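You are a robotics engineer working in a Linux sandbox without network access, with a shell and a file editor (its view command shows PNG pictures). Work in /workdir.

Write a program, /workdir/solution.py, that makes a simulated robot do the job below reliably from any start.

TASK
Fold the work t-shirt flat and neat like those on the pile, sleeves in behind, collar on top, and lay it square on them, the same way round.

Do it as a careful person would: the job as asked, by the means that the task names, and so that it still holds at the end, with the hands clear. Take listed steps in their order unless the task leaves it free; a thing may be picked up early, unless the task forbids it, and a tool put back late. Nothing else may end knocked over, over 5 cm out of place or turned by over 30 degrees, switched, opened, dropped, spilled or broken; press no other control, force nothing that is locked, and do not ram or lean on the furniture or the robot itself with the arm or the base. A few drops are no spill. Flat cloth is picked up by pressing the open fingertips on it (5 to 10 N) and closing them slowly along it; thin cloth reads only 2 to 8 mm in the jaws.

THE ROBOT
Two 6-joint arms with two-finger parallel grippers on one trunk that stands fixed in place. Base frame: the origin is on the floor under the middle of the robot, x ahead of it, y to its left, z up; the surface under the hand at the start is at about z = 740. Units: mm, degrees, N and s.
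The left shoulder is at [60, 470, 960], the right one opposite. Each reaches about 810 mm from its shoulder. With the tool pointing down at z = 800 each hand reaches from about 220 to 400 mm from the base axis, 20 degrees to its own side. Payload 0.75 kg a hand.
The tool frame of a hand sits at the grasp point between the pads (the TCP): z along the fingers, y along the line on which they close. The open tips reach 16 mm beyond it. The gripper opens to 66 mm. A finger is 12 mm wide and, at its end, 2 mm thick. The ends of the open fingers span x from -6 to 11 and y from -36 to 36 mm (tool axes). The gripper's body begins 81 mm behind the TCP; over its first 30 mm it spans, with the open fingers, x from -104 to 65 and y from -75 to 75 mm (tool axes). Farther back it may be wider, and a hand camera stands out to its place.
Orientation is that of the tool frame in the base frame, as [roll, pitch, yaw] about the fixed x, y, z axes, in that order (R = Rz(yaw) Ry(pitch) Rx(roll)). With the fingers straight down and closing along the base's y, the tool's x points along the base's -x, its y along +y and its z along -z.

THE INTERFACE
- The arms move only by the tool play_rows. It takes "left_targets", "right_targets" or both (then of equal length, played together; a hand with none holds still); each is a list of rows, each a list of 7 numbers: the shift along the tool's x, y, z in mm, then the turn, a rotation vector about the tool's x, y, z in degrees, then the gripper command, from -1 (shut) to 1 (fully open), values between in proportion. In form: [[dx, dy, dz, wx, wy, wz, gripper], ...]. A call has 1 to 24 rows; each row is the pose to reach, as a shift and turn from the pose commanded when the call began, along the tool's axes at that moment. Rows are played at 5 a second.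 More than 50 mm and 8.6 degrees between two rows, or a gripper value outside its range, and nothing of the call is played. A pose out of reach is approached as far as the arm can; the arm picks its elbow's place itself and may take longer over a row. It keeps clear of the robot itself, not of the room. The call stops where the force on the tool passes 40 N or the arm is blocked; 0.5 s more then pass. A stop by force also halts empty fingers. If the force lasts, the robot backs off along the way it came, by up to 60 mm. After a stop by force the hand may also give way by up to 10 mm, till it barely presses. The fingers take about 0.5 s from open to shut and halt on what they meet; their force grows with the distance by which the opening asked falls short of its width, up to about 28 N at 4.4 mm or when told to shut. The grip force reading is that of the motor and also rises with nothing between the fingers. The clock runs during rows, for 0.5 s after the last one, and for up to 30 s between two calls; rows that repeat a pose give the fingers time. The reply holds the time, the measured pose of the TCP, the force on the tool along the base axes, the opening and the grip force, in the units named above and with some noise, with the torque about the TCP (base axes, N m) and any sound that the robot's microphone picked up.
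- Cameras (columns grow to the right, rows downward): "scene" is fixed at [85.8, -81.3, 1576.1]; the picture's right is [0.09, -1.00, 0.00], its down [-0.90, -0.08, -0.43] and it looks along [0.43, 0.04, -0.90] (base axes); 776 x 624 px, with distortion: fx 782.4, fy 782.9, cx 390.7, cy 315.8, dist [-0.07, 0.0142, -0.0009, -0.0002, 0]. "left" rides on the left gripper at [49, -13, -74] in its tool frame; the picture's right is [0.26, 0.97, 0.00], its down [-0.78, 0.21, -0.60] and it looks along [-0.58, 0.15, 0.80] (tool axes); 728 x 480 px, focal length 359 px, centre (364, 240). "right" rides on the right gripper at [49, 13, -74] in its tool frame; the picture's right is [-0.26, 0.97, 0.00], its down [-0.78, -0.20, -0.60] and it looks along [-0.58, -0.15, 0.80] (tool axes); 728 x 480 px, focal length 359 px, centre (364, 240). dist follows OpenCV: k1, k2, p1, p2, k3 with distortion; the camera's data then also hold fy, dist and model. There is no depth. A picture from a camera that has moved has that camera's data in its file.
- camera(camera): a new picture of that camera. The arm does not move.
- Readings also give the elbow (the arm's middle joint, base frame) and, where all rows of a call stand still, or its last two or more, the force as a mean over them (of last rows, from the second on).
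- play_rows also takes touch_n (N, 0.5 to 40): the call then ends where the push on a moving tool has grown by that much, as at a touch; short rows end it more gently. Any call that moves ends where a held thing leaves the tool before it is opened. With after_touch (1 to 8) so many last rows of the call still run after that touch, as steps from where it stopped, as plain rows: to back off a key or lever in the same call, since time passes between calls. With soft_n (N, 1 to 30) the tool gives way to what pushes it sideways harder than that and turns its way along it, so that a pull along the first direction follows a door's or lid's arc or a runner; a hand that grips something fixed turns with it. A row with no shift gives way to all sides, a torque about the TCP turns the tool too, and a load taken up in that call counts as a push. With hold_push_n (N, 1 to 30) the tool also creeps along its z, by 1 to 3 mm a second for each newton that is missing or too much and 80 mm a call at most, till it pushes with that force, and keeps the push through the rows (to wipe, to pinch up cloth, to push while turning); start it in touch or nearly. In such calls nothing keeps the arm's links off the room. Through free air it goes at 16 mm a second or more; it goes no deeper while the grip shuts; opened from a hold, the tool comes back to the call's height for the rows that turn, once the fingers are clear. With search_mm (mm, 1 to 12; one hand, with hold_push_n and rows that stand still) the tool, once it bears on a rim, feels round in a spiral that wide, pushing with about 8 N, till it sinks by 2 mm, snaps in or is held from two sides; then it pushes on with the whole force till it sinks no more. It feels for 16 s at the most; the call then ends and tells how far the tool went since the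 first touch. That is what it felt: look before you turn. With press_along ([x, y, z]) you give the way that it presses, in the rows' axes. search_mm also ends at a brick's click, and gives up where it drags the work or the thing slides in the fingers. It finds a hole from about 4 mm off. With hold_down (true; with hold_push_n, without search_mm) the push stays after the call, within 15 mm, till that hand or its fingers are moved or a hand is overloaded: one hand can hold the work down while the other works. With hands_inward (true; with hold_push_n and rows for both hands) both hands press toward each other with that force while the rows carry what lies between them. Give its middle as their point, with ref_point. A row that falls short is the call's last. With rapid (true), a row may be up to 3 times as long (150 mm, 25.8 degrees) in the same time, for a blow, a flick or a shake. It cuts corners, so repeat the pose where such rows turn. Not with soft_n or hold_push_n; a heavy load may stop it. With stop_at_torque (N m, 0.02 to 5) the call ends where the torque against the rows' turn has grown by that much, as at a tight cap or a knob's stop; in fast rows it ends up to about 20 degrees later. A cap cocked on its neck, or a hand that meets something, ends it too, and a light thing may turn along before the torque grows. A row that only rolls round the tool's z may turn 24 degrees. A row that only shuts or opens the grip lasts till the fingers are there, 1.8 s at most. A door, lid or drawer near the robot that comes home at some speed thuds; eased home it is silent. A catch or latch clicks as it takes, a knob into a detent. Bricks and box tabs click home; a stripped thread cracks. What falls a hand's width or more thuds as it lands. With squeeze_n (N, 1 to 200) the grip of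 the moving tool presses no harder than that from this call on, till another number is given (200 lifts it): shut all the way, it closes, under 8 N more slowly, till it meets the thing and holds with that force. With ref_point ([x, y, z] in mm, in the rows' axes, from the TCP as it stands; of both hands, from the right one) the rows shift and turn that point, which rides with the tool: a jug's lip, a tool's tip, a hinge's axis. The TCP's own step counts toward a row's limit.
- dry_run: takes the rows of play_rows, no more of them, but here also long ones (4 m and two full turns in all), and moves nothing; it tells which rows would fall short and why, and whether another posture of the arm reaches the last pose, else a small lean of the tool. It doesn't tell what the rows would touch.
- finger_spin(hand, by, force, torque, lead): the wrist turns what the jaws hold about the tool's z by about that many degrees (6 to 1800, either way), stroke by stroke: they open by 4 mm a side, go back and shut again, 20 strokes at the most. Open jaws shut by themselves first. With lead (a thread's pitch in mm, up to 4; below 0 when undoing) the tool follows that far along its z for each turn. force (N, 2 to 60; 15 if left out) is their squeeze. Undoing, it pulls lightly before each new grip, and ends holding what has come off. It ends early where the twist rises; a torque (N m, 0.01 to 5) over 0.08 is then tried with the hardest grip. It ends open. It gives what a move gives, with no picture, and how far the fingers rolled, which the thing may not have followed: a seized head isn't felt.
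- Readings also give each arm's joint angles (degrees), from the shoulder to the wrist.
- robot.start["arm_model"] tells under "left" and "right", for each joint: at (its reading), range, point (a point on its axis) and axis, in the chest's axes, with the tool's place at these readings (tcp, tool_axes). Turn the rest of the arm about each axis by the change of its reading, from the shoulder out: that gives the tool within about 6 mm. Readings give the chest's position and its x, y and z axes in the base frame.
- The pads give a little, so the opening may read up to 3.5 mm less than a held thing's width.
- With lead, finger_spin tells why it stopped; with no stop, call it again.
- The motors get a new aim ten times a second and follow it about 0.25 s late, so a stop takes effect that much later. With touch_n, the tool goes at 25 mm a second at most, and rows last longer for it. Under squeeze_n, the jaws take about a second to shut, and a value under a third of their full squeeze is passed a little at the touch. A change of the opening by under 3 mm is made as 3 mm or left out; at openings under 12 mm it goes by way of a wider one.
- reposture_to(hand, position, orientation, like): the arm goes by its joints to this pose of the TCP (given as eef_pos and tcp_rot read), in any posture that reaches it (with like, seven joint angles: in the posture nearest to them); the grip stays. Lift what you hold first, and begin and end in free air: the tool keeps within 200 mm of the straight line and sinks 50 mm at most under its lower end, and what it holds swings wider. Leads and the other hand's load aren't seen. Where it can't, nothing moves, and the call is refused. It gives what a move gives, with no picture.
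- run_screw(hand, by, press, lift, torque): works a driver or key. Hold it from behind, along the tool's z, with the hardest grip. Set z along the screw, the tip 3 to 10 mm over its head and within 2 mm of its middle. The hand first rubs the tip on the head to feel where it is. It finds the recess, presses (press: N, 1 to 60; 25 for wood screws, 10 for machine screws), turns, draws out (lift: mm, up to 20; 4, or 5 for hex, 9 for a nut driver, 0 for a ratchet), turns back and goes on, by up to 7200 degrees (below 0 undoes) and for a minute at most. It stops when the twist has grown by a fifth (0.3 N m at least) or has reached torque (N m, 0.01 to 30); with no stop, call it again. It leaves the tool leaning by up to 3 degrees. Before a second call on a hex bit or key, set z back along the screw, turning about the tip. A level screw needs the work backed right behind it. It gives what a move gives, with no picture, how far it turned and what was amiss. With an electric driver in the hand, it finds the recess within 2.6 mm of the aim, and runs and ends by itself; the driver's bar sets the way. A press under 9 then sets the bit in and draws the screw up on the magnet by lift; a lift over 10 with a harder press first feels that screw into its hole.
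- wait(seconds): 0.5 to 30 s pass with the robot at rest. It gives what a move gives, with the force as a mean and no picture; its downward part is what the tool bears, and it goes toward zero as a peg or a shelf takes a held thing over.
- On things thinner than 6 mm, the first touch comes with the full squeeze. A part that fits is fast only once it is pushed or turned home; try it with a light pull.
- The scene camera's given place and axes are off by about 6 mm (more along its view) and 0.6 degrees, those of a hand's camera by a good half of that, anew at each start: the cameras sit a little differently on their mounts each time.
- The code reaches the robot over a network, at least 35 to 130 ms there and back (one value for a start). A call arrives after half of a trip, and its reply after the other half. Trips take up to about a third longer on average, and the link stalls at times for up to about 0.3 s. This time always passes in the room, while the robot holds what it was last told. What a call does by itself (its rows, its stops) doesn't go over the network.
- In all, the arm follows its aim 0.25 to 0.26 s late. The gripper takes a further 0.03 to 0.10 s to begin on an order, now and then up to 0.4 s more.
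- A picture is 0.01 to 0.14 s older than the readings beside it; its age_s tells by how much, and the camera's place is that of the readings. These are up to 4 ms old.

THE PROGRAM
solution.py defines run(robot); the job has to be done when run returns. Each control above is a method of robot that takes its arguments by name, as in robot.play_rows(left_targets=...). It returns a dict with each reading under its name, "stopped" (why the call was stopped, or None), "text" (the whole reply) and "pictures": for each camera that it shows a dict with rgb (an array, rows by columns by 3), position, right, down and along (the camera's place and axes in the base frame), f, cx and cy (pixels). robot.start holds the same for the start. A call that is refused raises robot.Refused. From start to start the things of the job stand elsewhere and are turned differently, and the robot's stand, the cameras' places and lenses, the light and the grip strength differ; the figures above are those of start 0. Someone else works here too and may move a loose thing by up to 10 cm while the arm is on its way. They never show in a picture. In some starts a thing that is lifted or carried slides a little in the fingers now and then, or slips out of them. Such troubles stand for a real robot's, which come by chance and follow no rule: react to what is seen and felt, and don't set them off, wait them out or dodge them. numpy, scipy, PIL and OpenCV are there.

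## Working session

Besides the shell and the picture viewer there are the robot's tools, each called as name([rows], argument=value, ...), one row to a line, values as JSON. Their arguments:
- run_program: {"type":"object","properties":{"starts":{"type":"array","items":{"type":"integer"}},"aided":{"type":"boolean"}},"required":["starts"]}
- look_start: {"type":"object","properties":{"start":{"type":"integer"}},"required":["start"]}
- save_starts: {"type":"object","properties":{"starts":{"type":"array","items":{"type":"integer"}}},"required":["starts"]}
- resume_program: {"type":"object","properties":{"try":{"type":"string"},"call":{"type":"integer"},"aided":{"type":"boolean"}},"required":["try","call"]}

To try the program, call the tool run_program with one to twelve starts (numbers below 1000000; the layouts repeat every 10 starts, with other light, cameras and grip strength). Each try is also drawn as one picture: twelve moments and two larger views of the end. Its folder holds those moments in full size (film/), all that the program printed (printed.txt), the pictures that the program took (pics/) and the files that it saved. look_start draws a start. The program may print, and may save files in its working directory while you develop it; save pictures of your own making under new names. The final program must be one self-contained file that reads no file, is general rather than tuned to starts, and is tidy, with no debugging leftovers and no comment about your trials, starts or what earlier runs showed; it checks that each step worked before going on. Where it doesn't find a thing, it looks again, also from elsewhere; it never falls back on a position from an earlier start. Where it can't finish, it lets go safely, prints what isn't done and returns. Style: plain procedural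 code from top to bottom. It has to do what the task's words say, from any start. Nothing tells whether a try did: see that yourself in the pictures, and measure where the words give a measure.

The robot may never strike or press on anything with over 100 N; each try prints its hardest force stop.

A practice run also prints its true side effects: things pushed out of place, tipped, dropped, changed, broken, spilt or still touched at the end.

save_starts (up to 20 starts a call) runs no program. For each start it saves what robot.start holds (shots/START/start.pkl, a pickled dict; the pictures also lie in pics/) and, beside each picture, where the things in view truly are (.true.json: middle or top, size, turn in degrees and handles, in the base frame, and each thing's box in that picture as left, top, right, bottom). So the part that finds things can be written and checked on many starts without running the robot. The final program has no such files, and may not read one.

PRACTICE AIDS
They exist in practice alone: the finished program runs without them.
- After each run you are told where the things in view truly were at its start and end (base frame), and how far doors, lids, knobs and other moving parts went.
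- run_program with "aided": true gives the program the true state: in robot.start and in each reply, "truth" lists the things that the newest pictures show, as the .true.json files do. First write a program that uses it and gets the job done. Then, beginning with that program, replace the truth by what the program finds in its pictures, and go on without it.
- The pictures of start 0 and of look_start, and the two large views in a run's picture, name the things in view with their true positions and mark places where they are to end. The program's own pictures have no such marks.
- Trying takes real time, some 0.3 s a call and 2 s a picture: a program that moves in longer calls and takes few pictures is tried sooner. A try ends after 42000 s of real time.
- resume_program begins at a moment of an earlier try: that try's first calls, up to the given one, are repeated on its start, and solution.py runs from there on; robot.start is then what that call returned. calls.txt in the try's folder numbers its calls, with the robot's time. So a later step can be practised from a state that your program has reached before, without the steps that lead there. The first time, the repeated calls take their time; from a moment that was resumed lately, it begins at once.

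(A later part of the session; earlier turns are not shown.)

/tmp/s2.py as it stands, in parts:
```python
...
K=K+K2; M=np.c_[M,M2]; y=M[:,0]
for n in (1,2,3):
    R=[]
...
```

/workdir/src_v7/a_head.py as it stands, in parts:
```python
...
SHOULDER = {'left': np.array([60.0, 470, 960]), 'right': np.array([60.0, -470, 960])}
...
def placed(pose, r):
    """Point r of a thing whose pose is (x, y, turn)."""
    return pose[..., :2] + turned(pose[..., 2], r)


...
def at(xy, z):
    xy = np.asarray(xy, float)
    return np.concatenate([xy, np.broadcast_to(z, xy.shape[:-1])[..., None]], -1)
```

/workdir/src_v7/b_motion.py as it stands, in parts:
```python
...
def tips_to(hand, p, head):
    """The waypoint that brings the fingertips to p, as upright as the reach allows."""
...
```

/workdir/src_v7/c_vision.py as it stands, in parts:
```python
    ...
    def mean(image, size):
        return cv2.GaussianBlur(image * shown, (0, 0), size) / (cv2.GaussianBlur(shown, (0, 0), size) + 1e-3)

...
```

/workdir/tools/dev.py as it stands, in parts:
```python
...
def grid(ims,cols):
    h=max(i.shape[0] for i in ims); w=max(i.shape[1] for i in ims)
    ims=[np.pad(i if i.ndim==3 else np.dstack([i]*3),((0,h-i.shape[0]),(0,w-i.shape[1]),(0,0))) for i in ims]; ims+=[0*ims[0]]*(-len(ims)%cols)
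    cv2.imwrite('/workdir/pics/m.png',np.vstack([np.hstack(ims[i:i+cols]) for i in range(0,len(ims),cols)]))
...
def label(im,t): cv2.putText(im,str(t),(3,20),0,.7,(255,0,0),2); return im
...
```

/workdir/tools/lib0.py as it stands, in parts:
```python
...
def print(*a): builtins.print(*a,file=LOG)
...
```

```bash
cd /workdir && cat src/f_pile.py; cat tools/compare.py; cat tools/measure.py; ls runs | tail -45
```

```text
# ---------------------------------------------------------------- sliding the pile
# Both hands must reach it for the last fold, so it is slid nearer, and back again afterwards.

GYRATION = 122.0

# Pushes square on a side of the pile, in its own frame: point of contact, direction, travel of its middle.
PUSHES = np.array([[*((along * way(side + 90) - way(side)) * PILE_HALF), side, travel]
                   for side in (0, 90, 180, -90) for along in (-0.66, -0.48, -0.3, -0.14, 0, 0.14, 0.3, 0.48, 0.66)
                   for travel in (20, 35, 50, 70, 95, 125, 160, 200)])


def slid(pose, push, share=1.0):
    """The pile's pose after this share of a push."""
    travel = push[..., 3] * share
    turn = np.degrees(-turned(-push[..., 2], push[..., :2])[..., 1] * travel / GYRATION ** 2)
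    chord = turned(push[..., 2] + turn / 2, [1, 0]) * (travel * np.sinc(turn / 360))[..., None]
    return at(placed(pose, chord), pose[..., 2] + turn)


def edge(poses, direction):
    """How far the pile extends in this direction."""
    return poses[..., :2] @ way(direction) + np.abs(turned(direction - poses[..., 2], [1, 0])) @ PILE_HALF


def can_push(poses, pushes, y_limit):
    """Whether the right hand has the reach for the pushes, and it and the pile keep off the platform and the shirt."""
    limits = {180: max(-178, edge(state['home'], 180) + 8), 90: y_limit, -90: max(590, edge(state['home'], -90) + 50)}
    fine = True
    for share in (0, 0.5, 1):
        now = slid(poses, pushes, share)
        ahead = turned(now[..., 2] + pushes[..., 2], [1, 0])
        tip = placed(now, pushes[..., :2]) - (30 if share == 0 else 0) * ahead
        span = np.linalg.norm(tip - 4 * ahead - SHOULDER['right'][:2], axis=-1)
        fine = fine & (span > 200) & (span < 588) & (tip[..., 0] > np.minimum(252 + 60 * ahead[..., 0], 275)) \
            & (tip[..., 1] > state['home'][1] - 320) & (tip[..., 1] < y_limit - 36 * np.abs(ahead[..., 0]) - 8)
        for direction, limit in limits.items():
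            fine &= edge(now, direction) < np.maximum(limit, edge(poses, direction) + 3)
    return fine


def push_planner(good, y_limit):
    """A function that gives the best next push toward the good poses, by value iteration over a grid of poses."""
    step = np.array([10.0, 10, 4])
    known = np.array([[390, -480, -72], [510, -230, 28], state['home'], state['pile']]) / step
    low, shape = (known.min(0) - 6) * step, tuple(np.rint(np.ptp(known, axis=0)).astype(int) + 13)
    grid = low + step * np.moveaxis(np.indices(shape), 0, -1).reshape(-1, 3)
    pushes = PUSHES[np.abs(slid(np.zeros(3), PUSHES)[:, 2]) < 62]
    cost, many = 1 + pushes[:, 3] / 400, 20.0

    def outcomes(poses, pushes):
        cell = np.rint((slid(poses, pushes) - low) / step).astype(int)
        fine = can_push(poses, pushes, y_limit) & ((cell >= 0) & (cell < shape)).all(-1)
        return np.where(fine, np.ravel_multi_index(np.moveaxis(cell, -1, 0), shape, mode='clip'), -1).astype(np.int32)

    moves, done = np.array([outcomes(grid, push) for push in pushes]), good(grid)
    value = np.append(np.where(done, 0, many), np.inf)
    for _ in range(30):
        to_go = np.where(done, 0, np.minimum(many, np.min([c + value[m] for c, m in zip(cost, moves)], axis=0)))
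        value[:-1] = gaussian_filter(to_go.reshape(shape), 0.95, mode='constant', cval=many).ravel()

    def best_push(pose, barred):
        total = cost + value[outcomes(pose, pushes)]
        for push in barred:
            total[np.linalg.norm(pushes[:, :2] - push[:2], axis=1) < 30] = np.inf
        if total.min() == np.inf:
            raise Trouble('there is no room to push the pile', 'again')
        return pushes[total.argmin()]

    return best_push


def push_pile(pose, push, slack):
    """Pushes the foot of the pile with both fingertips of the right hand, taking it to lie this much inside the
    pile's outline."""
    poses = slid(pose, push, np.linspace(0, 1, 7))
    tips, directions = placed(poses, push[:2]), poses[:, 2] + push[2]
    outs = np.array([azimuth('right', tip) for tip in tips])
    heads = directions + 360 * np.round((outs[3] - directions[3]) / 360)
    if np.abs(heads - outs).max() > 160:
        heads -= 180 * np.sign(heads[3] - outs[3])
    error, turn = np.zeros(3), np.zeros(3)

    def tips_at(i, beyond, height):
        ahead = way(directions[i])
        for tilt in (18, 13, 8, 4, 0, -4, -8):
            lean = tilt * ahead
            p = at(tips[i] + beyond * ahead, TABLE + height) - TIP * pointing(lean) - error
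            if reaches('right', p, lean) and clears(p - [15, 0, 0], heads[i], lean):
                break
        return goal(p, heads[i] - turn[2], lean + [turn[1], -turn[0]], 1)

    move(rapid=True, right=[tips_at(0, -30, 220)])
    move(right=[tips_at(0, -30, 160), goal(), goal()])
    error, turn = reading_error('right')
    for gap in (30, 55):
        move(right=[tips_at(0, -gap, 70), tips_at(0, -gap, 35), tips_at(0, -gap, 10), goal()])
        lag = measured('right') - aim('right')
        if lag[2] < 10:
            break
    else:
        raise Trouble('the fingers found no room beside the pile')
    note('push', push, 'lag', measured('right') - aim('right'))  #D
    slack -= 1.5 * lag[:2] @ way(directions[0])
    heights = 10 - max(lag[2], 0) * np.linspace(1.1, 0.5, 7)
    along = [tips_at(0, -gap, heights[0]), goal()] + [tips_at(i, slack - 6, heights[i]) for i in range(6)]
    move(step=25, right=[*along, tips_at(6, slack, heights[6]), goal(), tips_at(6, -30, 14)])
    move(right=[tips_at(6, -35, 140)])


def see_pile(expected=None):
    """Finds the pile, looking from other places too if need be. Gives the views."""
    for aside in ((0, 0, 0), (30, 70, -30), (-20, -70, -30)):
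        views = look(HANDS, aside)
        pose, score = fit_pile(views, *state['shape'], expected)
        note('pile', pose, score)  #D
        if score > 0.4:
            state['pile'] = pose
            return views
    raise Trouble('the pile was not found', 'again', 'afresh')


def slide_pile(good, y_limit):
    """Pushes the pile, keeping it right of y_limit, until good(its pose). What a push misses by, the next one
    on that side makes up for."""
    best_push = None if good(state['pile']) else push_planner(good, y_limit)
    slack, twist, barred = Counter(), Counter(), []
    for _ in range(30):
        if good(state['pile']):
            return
        push = best_push(state['pile'], barred)
        side, expected = push[2], slid(state['pile'], push)
        try:
            push_pile(state['pile'] + [0, 0, twist[side]], push, slack[side])
        except Trouble:
            note('TROUBLE', _tb.format_exc(0))  #D
            barred.append(push)
            shift(['right'], [0, 0, 130])
            see_pile(state['pile'])
            continue
        note('pile expected', expected, 'slack', slack[push[2]])  #D
        see_pile(expected)
        short = (placed(expected, push[:2]) - placed(state['pile'], push[:2])) @ way(expected[2] + side)
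        slack[side] = np.clip(slack[side] + 0.5 * short, -12, 25)
        twist[side] = np.clip(twist[side] + 0.6 * (expected[2] - state['pile'][2]), -7, 7)
        barred = []
    if not good(state['pile']):
        raise Trouble('the pile did not slide to its place', 'again')


def out_of_the_way(poses):
    return (edge(poses, 90) < -165) & (poses[..., 0] < max(465, state['home'][0] + 15))


def within_reach(poses):
    """Whether both hands can lay the last fold on a pile that lies so."""
    turning, end = placed(poses, [-147, -110]), placed(poses, [-162, 131])
    return (np.linalg.norm(turning - SHOULDER['left'][:2], axis=-1) < 786) & (turning[..., 0] > 252) \
        & (np.linalg.norm(end - SHOULDER['left'][:2], axis=-1) < 744) & (poses[..., 0] < 472)


def back_home(poses):
    """Whether a pile that lies so is in its place, with the shirt on it clear of the robot's platform."""
    home = state['home']
    rear, rear_at_home = (placed(p[..., None, :], state['shape'][0])[..., 0].min(-1) for p in (poses, home))
    outward = min(200 - rear_at_home, 18)
    return (np.linalg.norm(poses[..., :2] - home[:2], axis=-1) < np.clip(outward + 21, 26, 35)) \
        & (np.abs(poses[..., 2] - home[2]) < 16) & (rear > rear_at_home + outward)
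# compare.py runs : pile before and packet after, scene camera, in the pile's frame
exec(open('/workdir/tools/dev.py').read())
from multiprocessing import Pool
def one(run):
    F=pics(run); N={num(f):f for f in F if num(f)}; cam=lambda n:N.get(n,'_x.png')[:-4].split('_')[-1]
    checks=[n for n in N if cam(n)=='scene' and cam(n+1)=='right']
    last=checks[-1]; checks=[n for n in checks if n>last-12]
    see=max(n for n in N if n<checks[0] and cam(n)=='scene' and cam(n+2)=='right')
    views_of([N[n] for n in N if n<=4]+[N[n] for n in N if cam(n)=='scene' and n<=see]); g=state['grain']
    V=views_of([N[see+i] for i in range(3)],g); P,s=fit_pile(V[:3],PILE_OUTLINE,PILE_TOP,np.array([440,-300,-50.]))
    W=views_of([N[n+i] for n in checks for i in (0,1)],state['grain'])
    out=[]; s=.85
    for v,z in ((V[0],779),(W[0],792),(V[-1],779),(W[-1],792)):
        t=pile_view(v,P,z,s=s,box=False)
        for k in range(-200,201,20):
            c=(0,0,255) if k%100==0 else (0,160,0)
            for e in (0,t.shape[1]-10): cv2.line(t,(e,int((240-k)/s)),(e+10,int((240-k)/s)),c,1)
            for e in (0,t.shape[0]-10): cv2.line(t,(int((200-k)/s),e),(int((200-k)/s),e+10),c,1)
        cv2.polylines(t,[np.array([[(200-b)/s,(240-a)/s] for a,b in PILE_OUTLINE]).round().astype(np.int32)],True,(0,0,255),1)
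        out.append(label(t,run[9:]))
    return out
grid(sum(Pool(2).map(one,sys.argv[1:]),[]),4)
# measure.py runs : first packet of runs without log, in the pile's frame
exec(open('/workdir/tools/dev.py').read())
from multiprocessing import Pool
def one(run):
    F=pics(run); N={num(f):f for f in F if num(f)}; cam=lambda n:N.get(n,'_x.png')[:-4].split('_')[-1]
    checks=[n for n in N if cam(n)=='scene' and cam(n+1)=='right']
    if not checks: return []
    last=checks[-1]; checks=[n for n in checks if n>last-12]
    see=max(n for n in N if n<checks[0] and cam(n)=='scene' and cam(n+2)=='right')
    views_of([N[n] for n in N if n<=4]+[N[n] for n in N if cam(n)=='scene' and n<=see]); g=state['grain']
    V=views_of([N[see+i] for i in range(3)]+[N[see+4]],g); P,s=fit_pile(V[:3],PILE_OUTLINE,PILE_TOP,np.array([440,-300,-50.]))
    try: length=measure_half(V,shirt_mask(V,P))[1]
    except Trouble: length=0
    W=views_of([N[n+i] for n in checks for i in (0,1)],state['grain']); R=[v for v in W if 'right' in v['file']]
    B=covered_border(R,P)
    def ext(ax,lo,hi): s=B[(B[:,1-ax]>lo)&(B[:,1-ax]<hi),ax]; return int(s.min()),int(s.max())
    print(run,'half',int(length),'u',ext(0,-999,999),'v',ext(1,-999,999),'size',np.ptp(B,axis=0).astype(int),'v front',ext(1,90,150),'mid',ext(1,-30,30),'rear',ext(1,-170,-110),'pile',P.round(),flush=True)
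    return [label(pile_view(v,P,792,s=1.05),run[9:]) for v in (R[0],W[0])]
ims=[i for i in Pool(2).map(one,sys.argv[1:]) if i]
grid([i[0] for i in ims]+[i[1] for i in ims],5)
058_start109
058_start110
058_start111
058_start112
058_start113
059_start114
059_start115
059_start116
059_start117
059_start118
059_start119
059_start120
059_start121
059_start122
059_start123
060_start124
060_start125
060_start126
060_start127
060_start128
060_start129
060_start130
060_start131
060_start132
060_start133
061_start134
061_start135
061_start136
061_start137
061_start138
061_start139
061_start140
061_start141
061_start142
061_start143
062_start144
062_start145
062_start146
062_start147
062_start148
062_start149
062_start150
062_start151
062_start152
062_start153
```

```bash
cd /workdir && cat > /tmp/s3.py <<'E'
import io,contextlib
with contextlib.redirect_stdout(io.StringIO()):
    exec(open('/tmp/s2.py').read().split('for n in (1,2,3)')[0])
c=lambda k:M[:,K.index(k)]
O=[];Fe=[]
for d in D:
    B=d['B']; P=d['P']
    rear=lambda v:B[(abs(B[:,1]-v)<12)&(B[:,0]<0),0].mean()
    side=lambda u,s:B[(abs(B[:,0]-u)<15)&(s*B[:,1]>0),1].mean()
    front=lambda s:B[(s*B[:,1]>20),0].max()
    O.append([rear(110),rear(0),rear(-110),front(1),front(-1),side(-130,1),side(0,1),side(110,1),side(-130,-1),side(0,-1),side(110,-1),B[:,0].min(),B[:,0].max(),B[:,1].min(),B[:,1].max()])
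    e=18-d['length']/2-4+9
    Fe.append([np.hypot(*tips_to('left',at(placed(P,[e,v]),779+z),0)[2]) for v,z in((50,335),(-130,321),(-107,258),(2,134),(123,14))]+[np.linalg.norm(at(placed(P,[e,-130]),1100)-SHOULDER['left'])])
O=np.array(O);Fe=np.array(Fe); new=c('new')>0
N='rearL rearM rearR frontL frontR Lrear Lmid Lfront Rrear Rmid Rfront umin umax vmin vmax'.split()
for j,n in enumerate(N): print(n,'old %.0f±%.0f new %.0f±%.0f'%(O[~new,j].mean(),O[~new,j].std(),O[new,j].mean(),O[new,j].std()), O[new,j].min().round(),O[new,j].max().round())
dz=c('clerrz')+c('cllagz')-c('crerrz')-c('crlagz'); de=c('clerrz')-c('crerrz')
F=dict(dz=dz,de=de,cl=c('clerrz'),cr=c('crerrz'),rhead=c('rhead'),rlean=c('rlean'),llean=c('llean'),py=c('py'),pa=c('pa'),dist=Fe[:,5],new=new*1.,length=c('length'),foldmid=c('foldmid'),skew=c('skew'),**{f'lean{i}':Fe[:,i] for i in range(5)})
print(Fe.mean(0).round(),Fe.std(0).round())
def fit(y,ks):
    A=np.c_[np.array([F[k]-F[k].mean() for k in ks]).T,np.ones(len(y))]; w=np.linalg.lstsq(A,y,rcond=None)[0]; r=y-A@w
    h=np.diag(A@np.linalg.pinv(A)); se=np.sqrt(np.diag(np.linalg.inv(A.T@A))*r@r/(len(y)-A.shape[1])) if 0 else np.sqrt(np.diag(np.linalg.inv(A.T@A))*(r@r)/(len(y)-A.shape[1]))
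    return (r/(1-h)).std().round(1),dict(zip(ks,zip(w.round(2).tolist(),se.round(2).tolist())))
for name,y in [('shear',O[:,2]-O[:,0])]+[(n,O[:,j]) for j,n in enumerate(N[:11])]:
    R=sorted((fit(y,ks) for n in (1,2,3) for ks in itertools.combinations(F,n)),key=lambda r:r[0]+.3*len(r[1]))
    print(name,y.std().round(1)); 
    for r in R[:4 if name=='shear' else 2]: print('   ',r)
print({k:(F[k].mean().round(1),F[k].std().round(1)) for k in F})
E
python3 /tmp/s3.py
```

```text
rearL old -179±7 new -176±6 -184.0 -165.0
rearM old -174±10 new -175±10 -185.0 -134.0
rearR old -177±10 new -184±10 -206.0 -170.0
frontL old 182±4 new 178±4 171.0 188.0
frontR old 183±8 new 177±7 166.0 195.0
Lrear old 139±18 new 137±17 63.0 149.0
Lmid old 139±3 new 137±3 132.0 141.0
Lfront old 140±3 new 137±4 130.0 143.0
Rrear old -137±11 new -135±14 -145.0 -77.0
Rmid old -142±5 new -141±4 -149.0 -134.0
Rfront old -144±6 new -143±5 -154.0 -135.0
umin old -185±9 new -189±9 -209.0 -175.0
umax old 186±6 new 181±6 174.0 195.0
vmin old -147±6 new -145±5 -156.0 -137.0
vmax old 146±5 new 143±4 136.0 151.0
[ 57.  72.  60.  39.  30. 775.] [ 4.  6.  4.  3.  6. 14.]
shear 11.1
    (np.float64(7.4), {'dz': (-0.55, 0.15), 'rhead': (-1.01, 0.16), 'py': (0.39, 0.09)})
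    (np.float64(7.4), {'de': (-0.59, 0.17), 'rhead': (-0.99, 0.16), 'py': (0.41, 0.1)})
    (np.float64(7.6), {'cl': (-0.53, 0.18), 'rhead': (-0.98, 0.17), 'py': (0.42, 0.1)})
    (np.float64(7.7), {'de': (-0.66, 0.18), 'rhead': (-0.98, 0.17), 'pa': (0.8, 0.22)})
rearL 6.4
    (np.float64(4.6), {'de': (0.3, 0.11), 'rhead': (0.29, 0.1), 'length': (-0.47, 0.09)})
    (np.float64(4.6), {'cl': (0.31, 0.11), 'rhead': (0.29, 0.1), 'length': (-0.51, 0.08)})
rearM 10.1
    (np.float64(10.1), {'rlean': (-0.84, 0.49)})
    (np.float64(10.1), {'foldmid': (-0.33, 0.15)})
rearR 10.7
    (np.float64(8.2), {'dz': (-0.53, 0.18), 'length': (-0.61, 0.16), 'foldmid': (-0.4, 0.13)})
    (np.float64(8.3), {'rhead': (-0.84, 0.18), 'py': (0.74, 0.16), 'lean3': (2.17, 0.58)})
frontL 4.5
    (np.float64(4.2), {'length': (0.24, 0.08)})
    (np.float64(3.9), {'length': (0.34, 0.08), 'lean0': (0.48, 0.18)})
frontR 8.3
    (np.float64(6.1), {'rhead': (-0.6, 0.14), 'dist': (-2.83, 0.7), 'lean1': (7.39, 1.78)})
    (np.float64(7.3), {'rhead': (-0.63, 0.16)})
Lrear 17.8
    (np.float64(17.9), {'lean3': (1.91, 0.81)})
    (np.float64(17.7), {'skew': (-3.25, 1.37), 'lean3': (1.65, 0.77)})
Lmid 3.2
    (np.float64(3.3), {'cr': (0.18, 0.13)})
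    (np.float64(3.3), {'new': (-1.78, 1.02)})
Lfront 3.6
    (np.float64(3.5), {'new': (-2.52, 1.09)})
    (np.float64(3.6), {'foldmid': (-0.11, 0.05)})
Rrear 12.2
    (np.float64(12.4), {'py': (0.26, 0.16)})
    (np.float64(12.4), {'skew': (2.63, 0.96)})
Rmid 4.6
    (np.float64(4.6), {'length': (-0.16, 0.08)})
    (np.float64(4.7), {'skew': (-0.52, 0.39)})
Rfront 5.5
    (np.float64(5.6), {'py': (0.11, 0.07)})
    (np.float64(5.6), {'length': (-0.12, 0.1)})
{'dz': (np.float64(2.7), np.float64(7.4)), 'de': (np.float64(0.5), np.float64(6.5)), 'cl': (np.float64(1.3), np.float64(6.5)), 'cr': (np.float64(0.8), np.float64(4.0)), 'rhead': (np.float64(-1.0), np.float64(7.1)), 'rlean': (np.float64(23.7), np.float64(3.2)), 'llean': (np.float64(25.2), np.float64(3.6)), 'py': (np.float64(-314.1), np.float64(12.0)), 'pa': (np.float64(-52.2), np.float64(5.4)), 'dist': (np.float64(775.0), np.float64(14.0)), 'new': (np.float64(0.5), np.float64(0.5)), 'length': (np.float64(362.8), np.float64(8.6)), 'foldmid': (np.float64(-10.9), np.float64(10.5)), 'skew': (np.float64(0.6), np.float64(1.9)), 'lean0': (np.float64(56.8), np.float64(3.9)), 'lean1': (np.float64(71.6), np.float64(5.5)), 'lean2': (np.float64(60.2), np.float64(4.3)), 'lean3': (np.float64(39.3), np.float64(3.4)), 'lean4': (np.float64(29.6), np.float64(6.0))}/tmp/s3.py:22: RuntimeWarning: invalid value encountered in sqrt
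  h=np.diag(A@np.linalg.pinv(A)); se=np.sqrt(np.diag(np.linalg.inv(A.T@A))*r@r/(len(y)-A.shape[1])) if 0 else np.sqrt(np.diag(np.linalg.inv(A.T@A))*(r@r)/(len(y)-A.shape[1]))
```

```bash
cd /workdir && cat > /tmp/s4.py <<'E'
import io,contextlib,warnings; warnings.simplefilter('ignore')
with contextlib.redirect_stdout(io.StringIO()):
    exec(open('/tmp/s3.py').read())
ks=('rhead','py','de','length')
for name,y in [('shear',O[:,2]-O[:,0]),('fshear',O[:,4]-O[:,3]),('ang',c('ang')),('cu',c('cu')),('cv',c('cv'))]+[(n,O[:,j]) for j,n in enumerate(N)]: print(name,y.mean().round(1),y.std().round(1),fit(y,ks))
o=np.argsort(O[:,2]-O[:,0])
grid([label(cv2.resize(D[i]['im'],None,fx=2,fy=2,interpolation=cv2.INTER_CUBIC),D[i]['run'][9:]) for i in list(o[:4])+list(o[-4:])],4)
E
python3 /tmp/s4.py
```

```text
shear -3.2 11.1 (np.float64(7.4), {'rhead': (-0.95, 0.17), 'py': (0.41, 0.1), 'de': (-0.63, 0.18), 'length': (-0.14, 0.14)})
fshear -0.0 8.0 (np.float64(7.0), {'rhead': (-0.67, 0.16), 'py': (0.18, 0.09), 'de': (0.11, 0.17), 'length': (-0.12, 0.13)})
ang 0.5 5.6 (np.float64(6.0), {'rhead': (-0.22, 0.13), 'py': (0.0, 0.08), 'de': (0.17, 0.14), 'length': (0.01, 0.11)})
cu 179.2 11.7 (np.float64(11.9), {'rhead': (-0.72, 0.26), 'py': (-0.06, 0.15), 'de': (-0.04, 0.28), 'length': (0.27, 0.22)})
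cv -4.1 10.1 (np.float64(9.8), {'rhead': (-0.41, 0.22), 'py': (0.17, 0.13), 'de': (0.4, 0.24), 'length': (-0.29, 0.18)})
rearL -177.6 6.4 (np.float64(4.5), {'rhead': (0.33, 0.1), 'py': (-0.1, 0.06), 'de': (0.29, 0.11), 'length': (-0.46, 0.08)})
rearM -174.4 10.1 (np.float64(10.1), {'rhead': (-0.43, 0.22), 'py': (0.3, 0.13), 'de': (0.11, 0.24), 'length': (-0.29, 0.18)})
rearR -180.8 10.7 (np.float64(8.3), {'rhead': (-0.63, 0.19), 'py': (0.31, 0.11), 'de': (-0.34, 0.2), 'length': (-0.6, 0.15)})
frontL 179.9 4.5 (np.float64(4.5), {'rhead': (-0.03, 0.09), 'py': (-0.11, 0.05), 'de': (-0.06, 0.1), 'length': (0.26, 0.08)})
frontR 179.9 8.3 (np.float64(7.8), {'rhead': (-0.7, 0.17), 'py': (0.06, 0.1), 'de': (0.05, 0.18), 'length': (0.14, 0.14)})
Lrear 137.9 17.8 (np.float64(19.4), {'rhead': (0.61, 0.43), 'py': (-0.39, 0.25), 'de': (-0.17, 0.46), 'length': (-0.19, 0.35)})
Lmid 137.8 3.2 (np.float64(3.7), {'rhead': (0.01, 0.08), 'py': (-0.01, 0.05), 'de': (-0.03, 0.09), 'length': (0.03, 0.07)})
Lfront 138.3 3.6 (np.float64(4.0), {'rhead': (-0.11, 0.09), 'py': (0.04, 0.05), 'de': (-0.02, 0.09), 'length': (0.06, 0.07)})
Rrear -135.7 12.2 (np.float64(13.2), {'rhead': (-0.25, 0.29), 'py': (0.32, 0.17), 'de': (0.02, 0.31), 'length': (-0.27, 0.24)})
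Rmid -141.2 4.6 (np.float64(5.1), {'rhead': (0.07, 0.11), 'py': (0.03, 0.06), 'de': (-0.09, 0.12), 'length': (-0.19, 0.09)})
Rfront -143.1 5.5 (np.float64(5.9), {'rhead': (0.03, 0.13), 'py': (0.12, 0.08), 'de': (-0.06, 0.14), 'length': (-0.16, 0.11)})
umin -186.8 9.0 (np.float64(7.8), {'rhead': (-0.39, 0.17), 'py': (0.21, 0.1), 'de': (-0.12, 0.18), 'length': (-0.54, 0.14)})
umax 183.1 6.4 (np.float64(6.6), {'rhead': (-0.33, 0.15), 'py': (-0.09, 0.08), 'de': (0.03, 0.15), 'length': (0.24, 0.12)})
vmin -145.8 5.6 (np.float64(5.9), {'rhead': (0.01, 0.13), 'py': (0.15, 0.07), 'de': (-0.06, 0.14), 'length': (-0.21, 0.11)})
vmax 144.5 4.6 (np.float64(5.1), {'rhead': (0.06, 0.12), 'py': (-0.04, 0.07), 'de': (0.09, 0.12), 'length': (0.06, 0.09)})
```

View /workdir/pics/m.png

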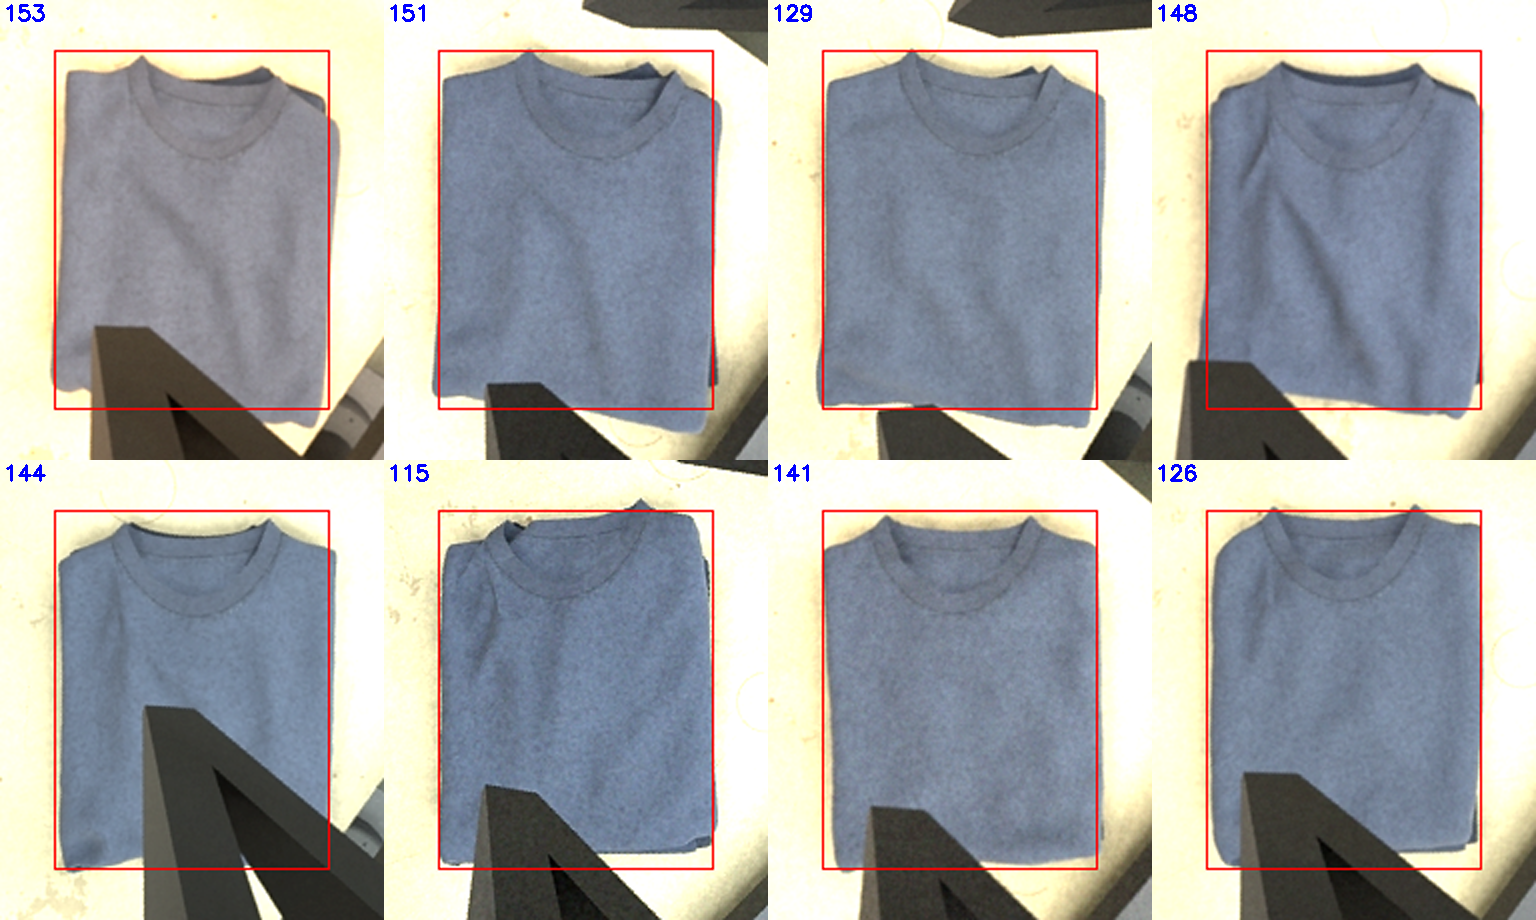

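```bash
cd /workdir && cat tools/waists.py tools/plain.py; python3 tools/plain.py 062_start151 6 0 400
```

```text
# waists.py runs : sleeve clearance, waist and the half length that followed
exec(open('/workdir/tools/dev.py').read())
from multiprocessing import Pool
def one(run):
    global note
    F=pics(run); N={num(f):f for f in F if num(f)}; cam=lambda n:N.get(n,'_x.png')[:-4].split('_')[-1]
    S=[n for n in N if cam(n)=='scene'][:22]
    V=views_of([N[n] for n in N if n<=4]); P,s=fit_pile(V,PILE_OUTLINE,PILE_TOP,None); out=[]
    for a in S:
        ns=[n for n in range(a,a+5) if n in N and (n==a or cam(n)!='scene')]
        V=views_of([N[n] for n in ns],state['grain'])
        if cam(a+2)=='right': P,s=fit_pile(V[:3],PILE_OUTLINE,PILE_TOP,P)
        if sum(cam(n)=='left' for n in ns)<2: continue
        L=[]; note=lambda *a:L.append(a)
        try:
            m=shirt_mask(V,P); w=find_waist(m)
            if L: out.append(f'waist#{a} {bool(w)} {np.round(L[0][2])} depth {L[0][3]:.0f} span {L[0][4]:.0f}')
            measure_half(V,m)
        except Trouble: pass
        h=[l for l in L if l[0]=='half']
        if h: out.append(f'half {h[0][3]:.0f} skew {h[0][5]:.1f}'); break
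    print(run,*out,sep=' | ',flush=True)
Pool(2).map(one,sys.argv[1:])
# plain.py run cols from to : top views of the looks at the shirt of a run without log
exec(open('/workdir/tools/dev.py').read())
run=sys.argv[1]; c=int(sys.argv[2]); a,b=map(int,sys.argv[3:5]); F=pics(run)
if not os.path.exists(f'/workdir/keep/{run}/grain.pk'):
    views_of([f for f in F if 0<num(f)<=110]); pickle.dump(state['grain'],open(f'/workdir/keep/{run}/grain.pk','wb'))
g=pickle.load(open(f'/workdir/keep/{run}/grain.pk','rb')); note=print; ims=[]; P=None
for k,f in enumerate(F):
    if 'scene' not in f or not a<=num(f)<=b: continue
    n=num(f); fs=[x for x in F[k:k+4] if num(x)-n<=4 and (x==f or 'scene' not in x)]
    both=any('right' in x and num(x)==n+2 for x in fs)
    fs=[x for x in fs if num(x)-n<=(4 if both else 3)]
    V=views_of(fs,g)
    if both: P=fit_pile(V[:3],PILE_OUTLINE,PILE_TOP,P)[0]
    if P is None or not('left' in fs[-1] and num(fs[-1])-n==(4 if both else 3)): continue
    print('---',n); m=shirt_mask(V,P); im=photo(V); poly(im,border_of(m)[::3])
    try:
        if both: measure_half(V,m)
        else:
            w=find_waist(m)
            for h in w or (): cv2.drawMarker(im,px(w[h][0]),(0,255,0),cv2.MARKER_CROSS,12,2)
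    except Trouble as t: print(t)
    ims.append(label(im[90:410,100:600].copy(),n))
f=min(1,1900/500/c); grid([cv2.resize(i,None,fx=f,fy=f,interpolation=cv2.INTER_AREA) for i in ims],c)
--- 18
('the shirt is not folded straight across', 'spread', 'afresh')
--- 40
('the collar does not lie free', 'spread', 'spread', 'afresh')
--- 62
--- 83
--- 104
--- 123
--- 143
waist [702.    0.    4.6] [np.float64(356.5036271246369), np.float64(384.19093799018344)] 304.9992897057065 457.83075742906203
--- 164
('the collar does not lie free', 'spread', 'spread', 'afresh')
--- 175
collar [ 247.   251.  -186.5] 0.21339593748145544
half [ 247.   251.  -186.5] length 375.0663230479878 skew -4.716793722982516
--- 197
waist [722.3   0.    1.1] [np.float64(415.3531920927315), np.float64(409.2853595395992)] 331.6958639105669 441.6032414011129
--- 217
collar [ 258.   221.  -183.1] 0.2600756387696054
half [ 258.   221.  -183.1] length 361.6251401630056 skew -2.388075736617111
--- 279
collar [ 258.   222.  -183.1] 0.24683227118252546
half [ 258.   222.  -183.1] length 361.88315861512325 skew -2.4269093712880476
```

View /workdir/pics/m.png

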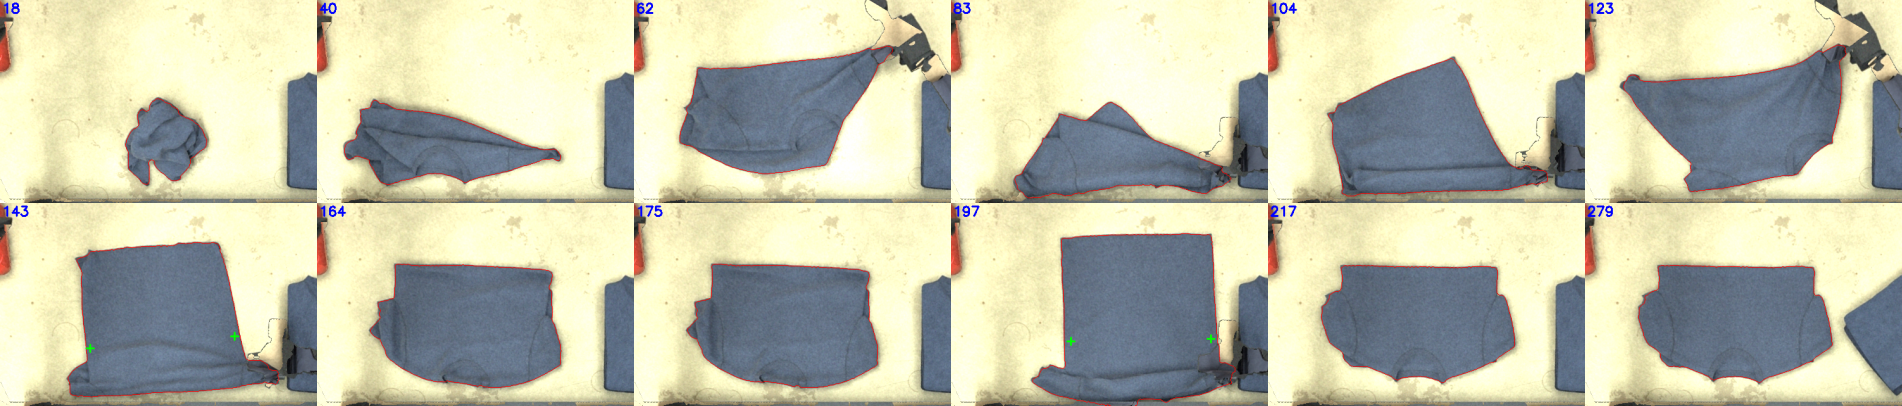

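```bash
cd /workdir && sed -i "s/out.append(f'waist#{a} {bool(w)} /out.append(f'waist#{a} {bool(w)} hem {placed(L[0][1],[0,160])[0]:.0f} /" tools/waists.py && timeout 550 python3 tools/waists.py $(cd runs; ls -d 059* 06*) 2>&1 | sort
```

```text
059_start114 | waist#87 True hem 705 [378. 415.] depth 324 span 448 | half 362 skew 1.9
059_start115 | waist#136 True hem 664 [404. 392.] depth 325 span 445 | half 364 skew 1.4
059_start116 | waist#75 True hem 679 [398. 408.] depth 327 span 443 | half 367 skew 1.1
059_start117 | waist#73 True hem 708 [412. 417.] depth 333 span 449 | half 372 skew -0.8
059_start118 | waist#73 True hem 638 [367. 330.] depth 276 span 437 | waist#114 True hem 704 [365. 393.] depth 316 span 447 | half 354 skew 0.3
059_start119 | waist#74 True hem 672 [381. 376.] depth 315 span 447 | half 366 skew -0.4
059_start120 | waist#96 True hem 687 [378. 400.] depth 320 span 443 | half 352 skew 0.9
059_start121 | waist#84 True hem 697 [390. 418.] depth 328 span 450 | half 373 skew -4.4
059_start122 | waist#83 True hem 655 [356. 362.] depth 290 span 443 | waist#157 True hem 724 [396. 393.] depth 323 span 430 | half 356 skew -0.7
059_start123 | waist#75 True hem 711 [416. 409.] depth 332 span 461 | half 376 skew 1.6
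060_start124 | waist#143 True hem 719 [396. 409.] depth 327 span 441 | half 377 skew 3.7
060_start125 | waist#75 True hem 685 [397. 381.] depth 320 span 440 | half 359 skew -1.3
060_start126 | half 197 skew 12.8
060_start127 | waist#71 True hem 681 [402. 376.] depth 320 span 446 | half 453 skew 0.7
060_start128 | waist#75 True hem 664 [350. 376.] depth 296 span 443 | waist#116 True hem 662 [383. 377.] depth 316 span 435 | half 356 skew 0.1
060_start129 | waist#74 True hem 685 [315. 373.] depth 271 span 449 | waist#117 True hem 673 [321. 384.] depth 281 span 441 | waist#155 True hem 664 [333. 390.] depth 293 span 442 | waist#202 False hem 423 [266.] depth 200 span 234
060_start130 | waist#95 True hem 682 [354. 375.] depth 297 span 454 | waist#150 True hem 749 [415. 383.] depth 325 span 442 | half 359 skew 4.5
060_start131 | waist#83 True hem 676 [400. 393.] depth 324 span 454 | half 377 skew -3.6
060_start132 | waist#84 True hem 681 [378. 380.] depth 316 span 451 | half 375 skew 0.5
060_start133 | waist#72 True hem 683 [413. 358.] depth 319 span 445 | half 365 skew 2.9
061_start134 | waist#83 True hem 693 [383. 401.] depth 322 span 454 | half 483 skew 5.9
061_start135 | half 227 skew 6.2
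061_start136 | waist#79 True hem 666 [390. 373.] depth 317 span 454 | half 370 skew 1.1
061_start137 | waist#71 True hem 714 [414. 414.] depth 333 span 445 | half 357 skew 0.1
061_start138 | waist#137 True hem 645 [394. 384.] depth 320 span 447 | half 365 skew 2.4
061_start139 | waist#72 True hem 679 [358. 408.] depth 317 span 453 | half 470 skew -2.3
061_start140 | waist#73 True hem 721 [418. 404.] depth 331 span 448 | half 351 skew 1.5
061_start141 | waist#105 True hem 713 [394. 414.] depth 328 span 445 | half 367 skew -0.8
061_start142 | waist#86 True hem 691 [399. 407.] depth 327 span 451 | half 364 skew -0.3
061_start143 | waist#75 True hem 672 [403. 358.] depth 316 span 443 | half 345 skew 1.9
062_start144 | waist#104 True hem 716 [411. 390.] depth 326 span 442 | half 351 skew 4.6
062_start145 | waist#29 False hem 426 [] depth 324 span 28 | waist#74 True hem 718 [415. 415.] depth 333 span 446 | half 357 skew -2.8
062_start146 | waist#96 True hem 674 [409. 380.] depth 323 span 447 | half 370 skew 1.3
062_start147 | waist#72 True hem 695 [408. 396.] depth 326 span 444 | half 359 skew -0.8
062_start148 | waist#76 True hem 636 [338. 365.] depth 280 span 449 | half 396 skew 0.3
062_start149 | waist#73 True hem 671 [387. 384.] depth 319 span 455 | half 344 skew -0.6
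062_start150 | waist#76 True hem 690 [398. 375.] depth 319 span 451 | half 372 skew 0.0
062_start151 | waist#143 True hem 689 [357. 384.] depth 305 span 458 | half 375 skew -4.7
062_start152 | waist#84 True hem 722 [416. 405.] depth 331 span 457 | half 364 skew 3.7
062_start153 | waist#75 True hem 683 [401. 353.] depth 314 span 441 | waist#131 True hem 703 [356. 416.] depth 319 span 431 | half 358 skew 0.5
```

```bash
cd /workdir && python3 tools/plain.py 062_start148 8 0 1000 | grep -v "^---\|^collar"
```

```text
('the shirt is not folded straight across', 'spread', 'afresh')
('the shirt is not folded straight across', 'spread', 'afresh')
waist [646.7   0.    3.8] [np.float64(338.0769026587278), np.float64(364.8088178117433)] 280.29464689831923 448.79330300414
half [ 221.   217.  -179.3] length 396.0666182395777 skew 0.3362872413826494
('the cross fold is not where it belongs', 'spread', 'spread', 'afresh')
half [ 221.   217.  -179.3] length 395.9445344886566 skew 0.2889264604427808
('the cross fold is not where it belongs', 'spread', 'spread', 'afresh')
waist [688.8   0.    7.6] [np.float64(291.42504200347884), np.float64(410.00598735319784)] 279.3441385001012 429.7498067879456
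waist [697.5   0.   -2.1] [np.float64(411.69402034308166), np.float64(330.5622564880927)] 306.01972633855144 459.63812240006655
waist [709.4   0.    0.1] [np.float64(406.6999056162949), np.float64(357.6738119538633)] 317.0368502197682 455.9123257859203
('the collar does not lie free', 'spread', 'spread', 'afresh')
('the collar does not lie free', 'spread', 'spread', 'afresh')
waist [681.6   0.    3.3] [np.float64(360.6362606586834), np.float64(410.0903625187138)] 318.5821515836912 444.3043199622541
half [ 241.   235.  -182.2] length 375.14236679579466 skew -2.146118279243751
half [ 241.   235.  -182.2] length 375.5094716444332 skew -2.076679350621532
('the shirt is not folded straight across', 'spread', 'afresh')
('the collar does not lie free', 'spread', 'spread', 'afresh')
('the collar does not lie free', 'spread', 'spread', 'afresh')
('the shirt is not folded straight across', 'spread', 'afresh')
waist [689.8   0.  -10.7] [np.float64(414.2151846646741), np.float64(335.5711160473414)] 310.93991239705554 440.7821656747028
('the shirt is not folded straight across', 'spread', 'afresh')
half [ 290.   461.  -186.8] length 153.71787534340496 skew 0.41888569980443435
('the cross fold is not where it belongs', 'spread', 'spread', 'afresh')
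('the shirt is not folded straight across', 'spread', 'afresh')
('the collar does not lie free', 'spread', 'spread', 'afresh')
waist [679.2   0.   -0.4] [np.float64(351.72774363198715), np.float64(352.5575440578476)] 281.2091368427898 447.1379694226655
('the front of the collar does not show', 'other end')
('the front of the collar does not show', 'other end')
half [ 228.   195.  -187.4] length 221.67752659039238 skew 8.370746593413855
('the cross fold is not where it belongs', 'spread', 'spread', 'afresh')
waist [700.5   0.   -2.8] [np.float64(394.4600715687189)] 323.00760238478216 453.398574598331
half [ 260.  228. -180.] length 355.5262360850948 skew 0.8722167880938514
half [ 260.  228. -180.] length 355.6319384850448 skew 0.8730313420722382
```

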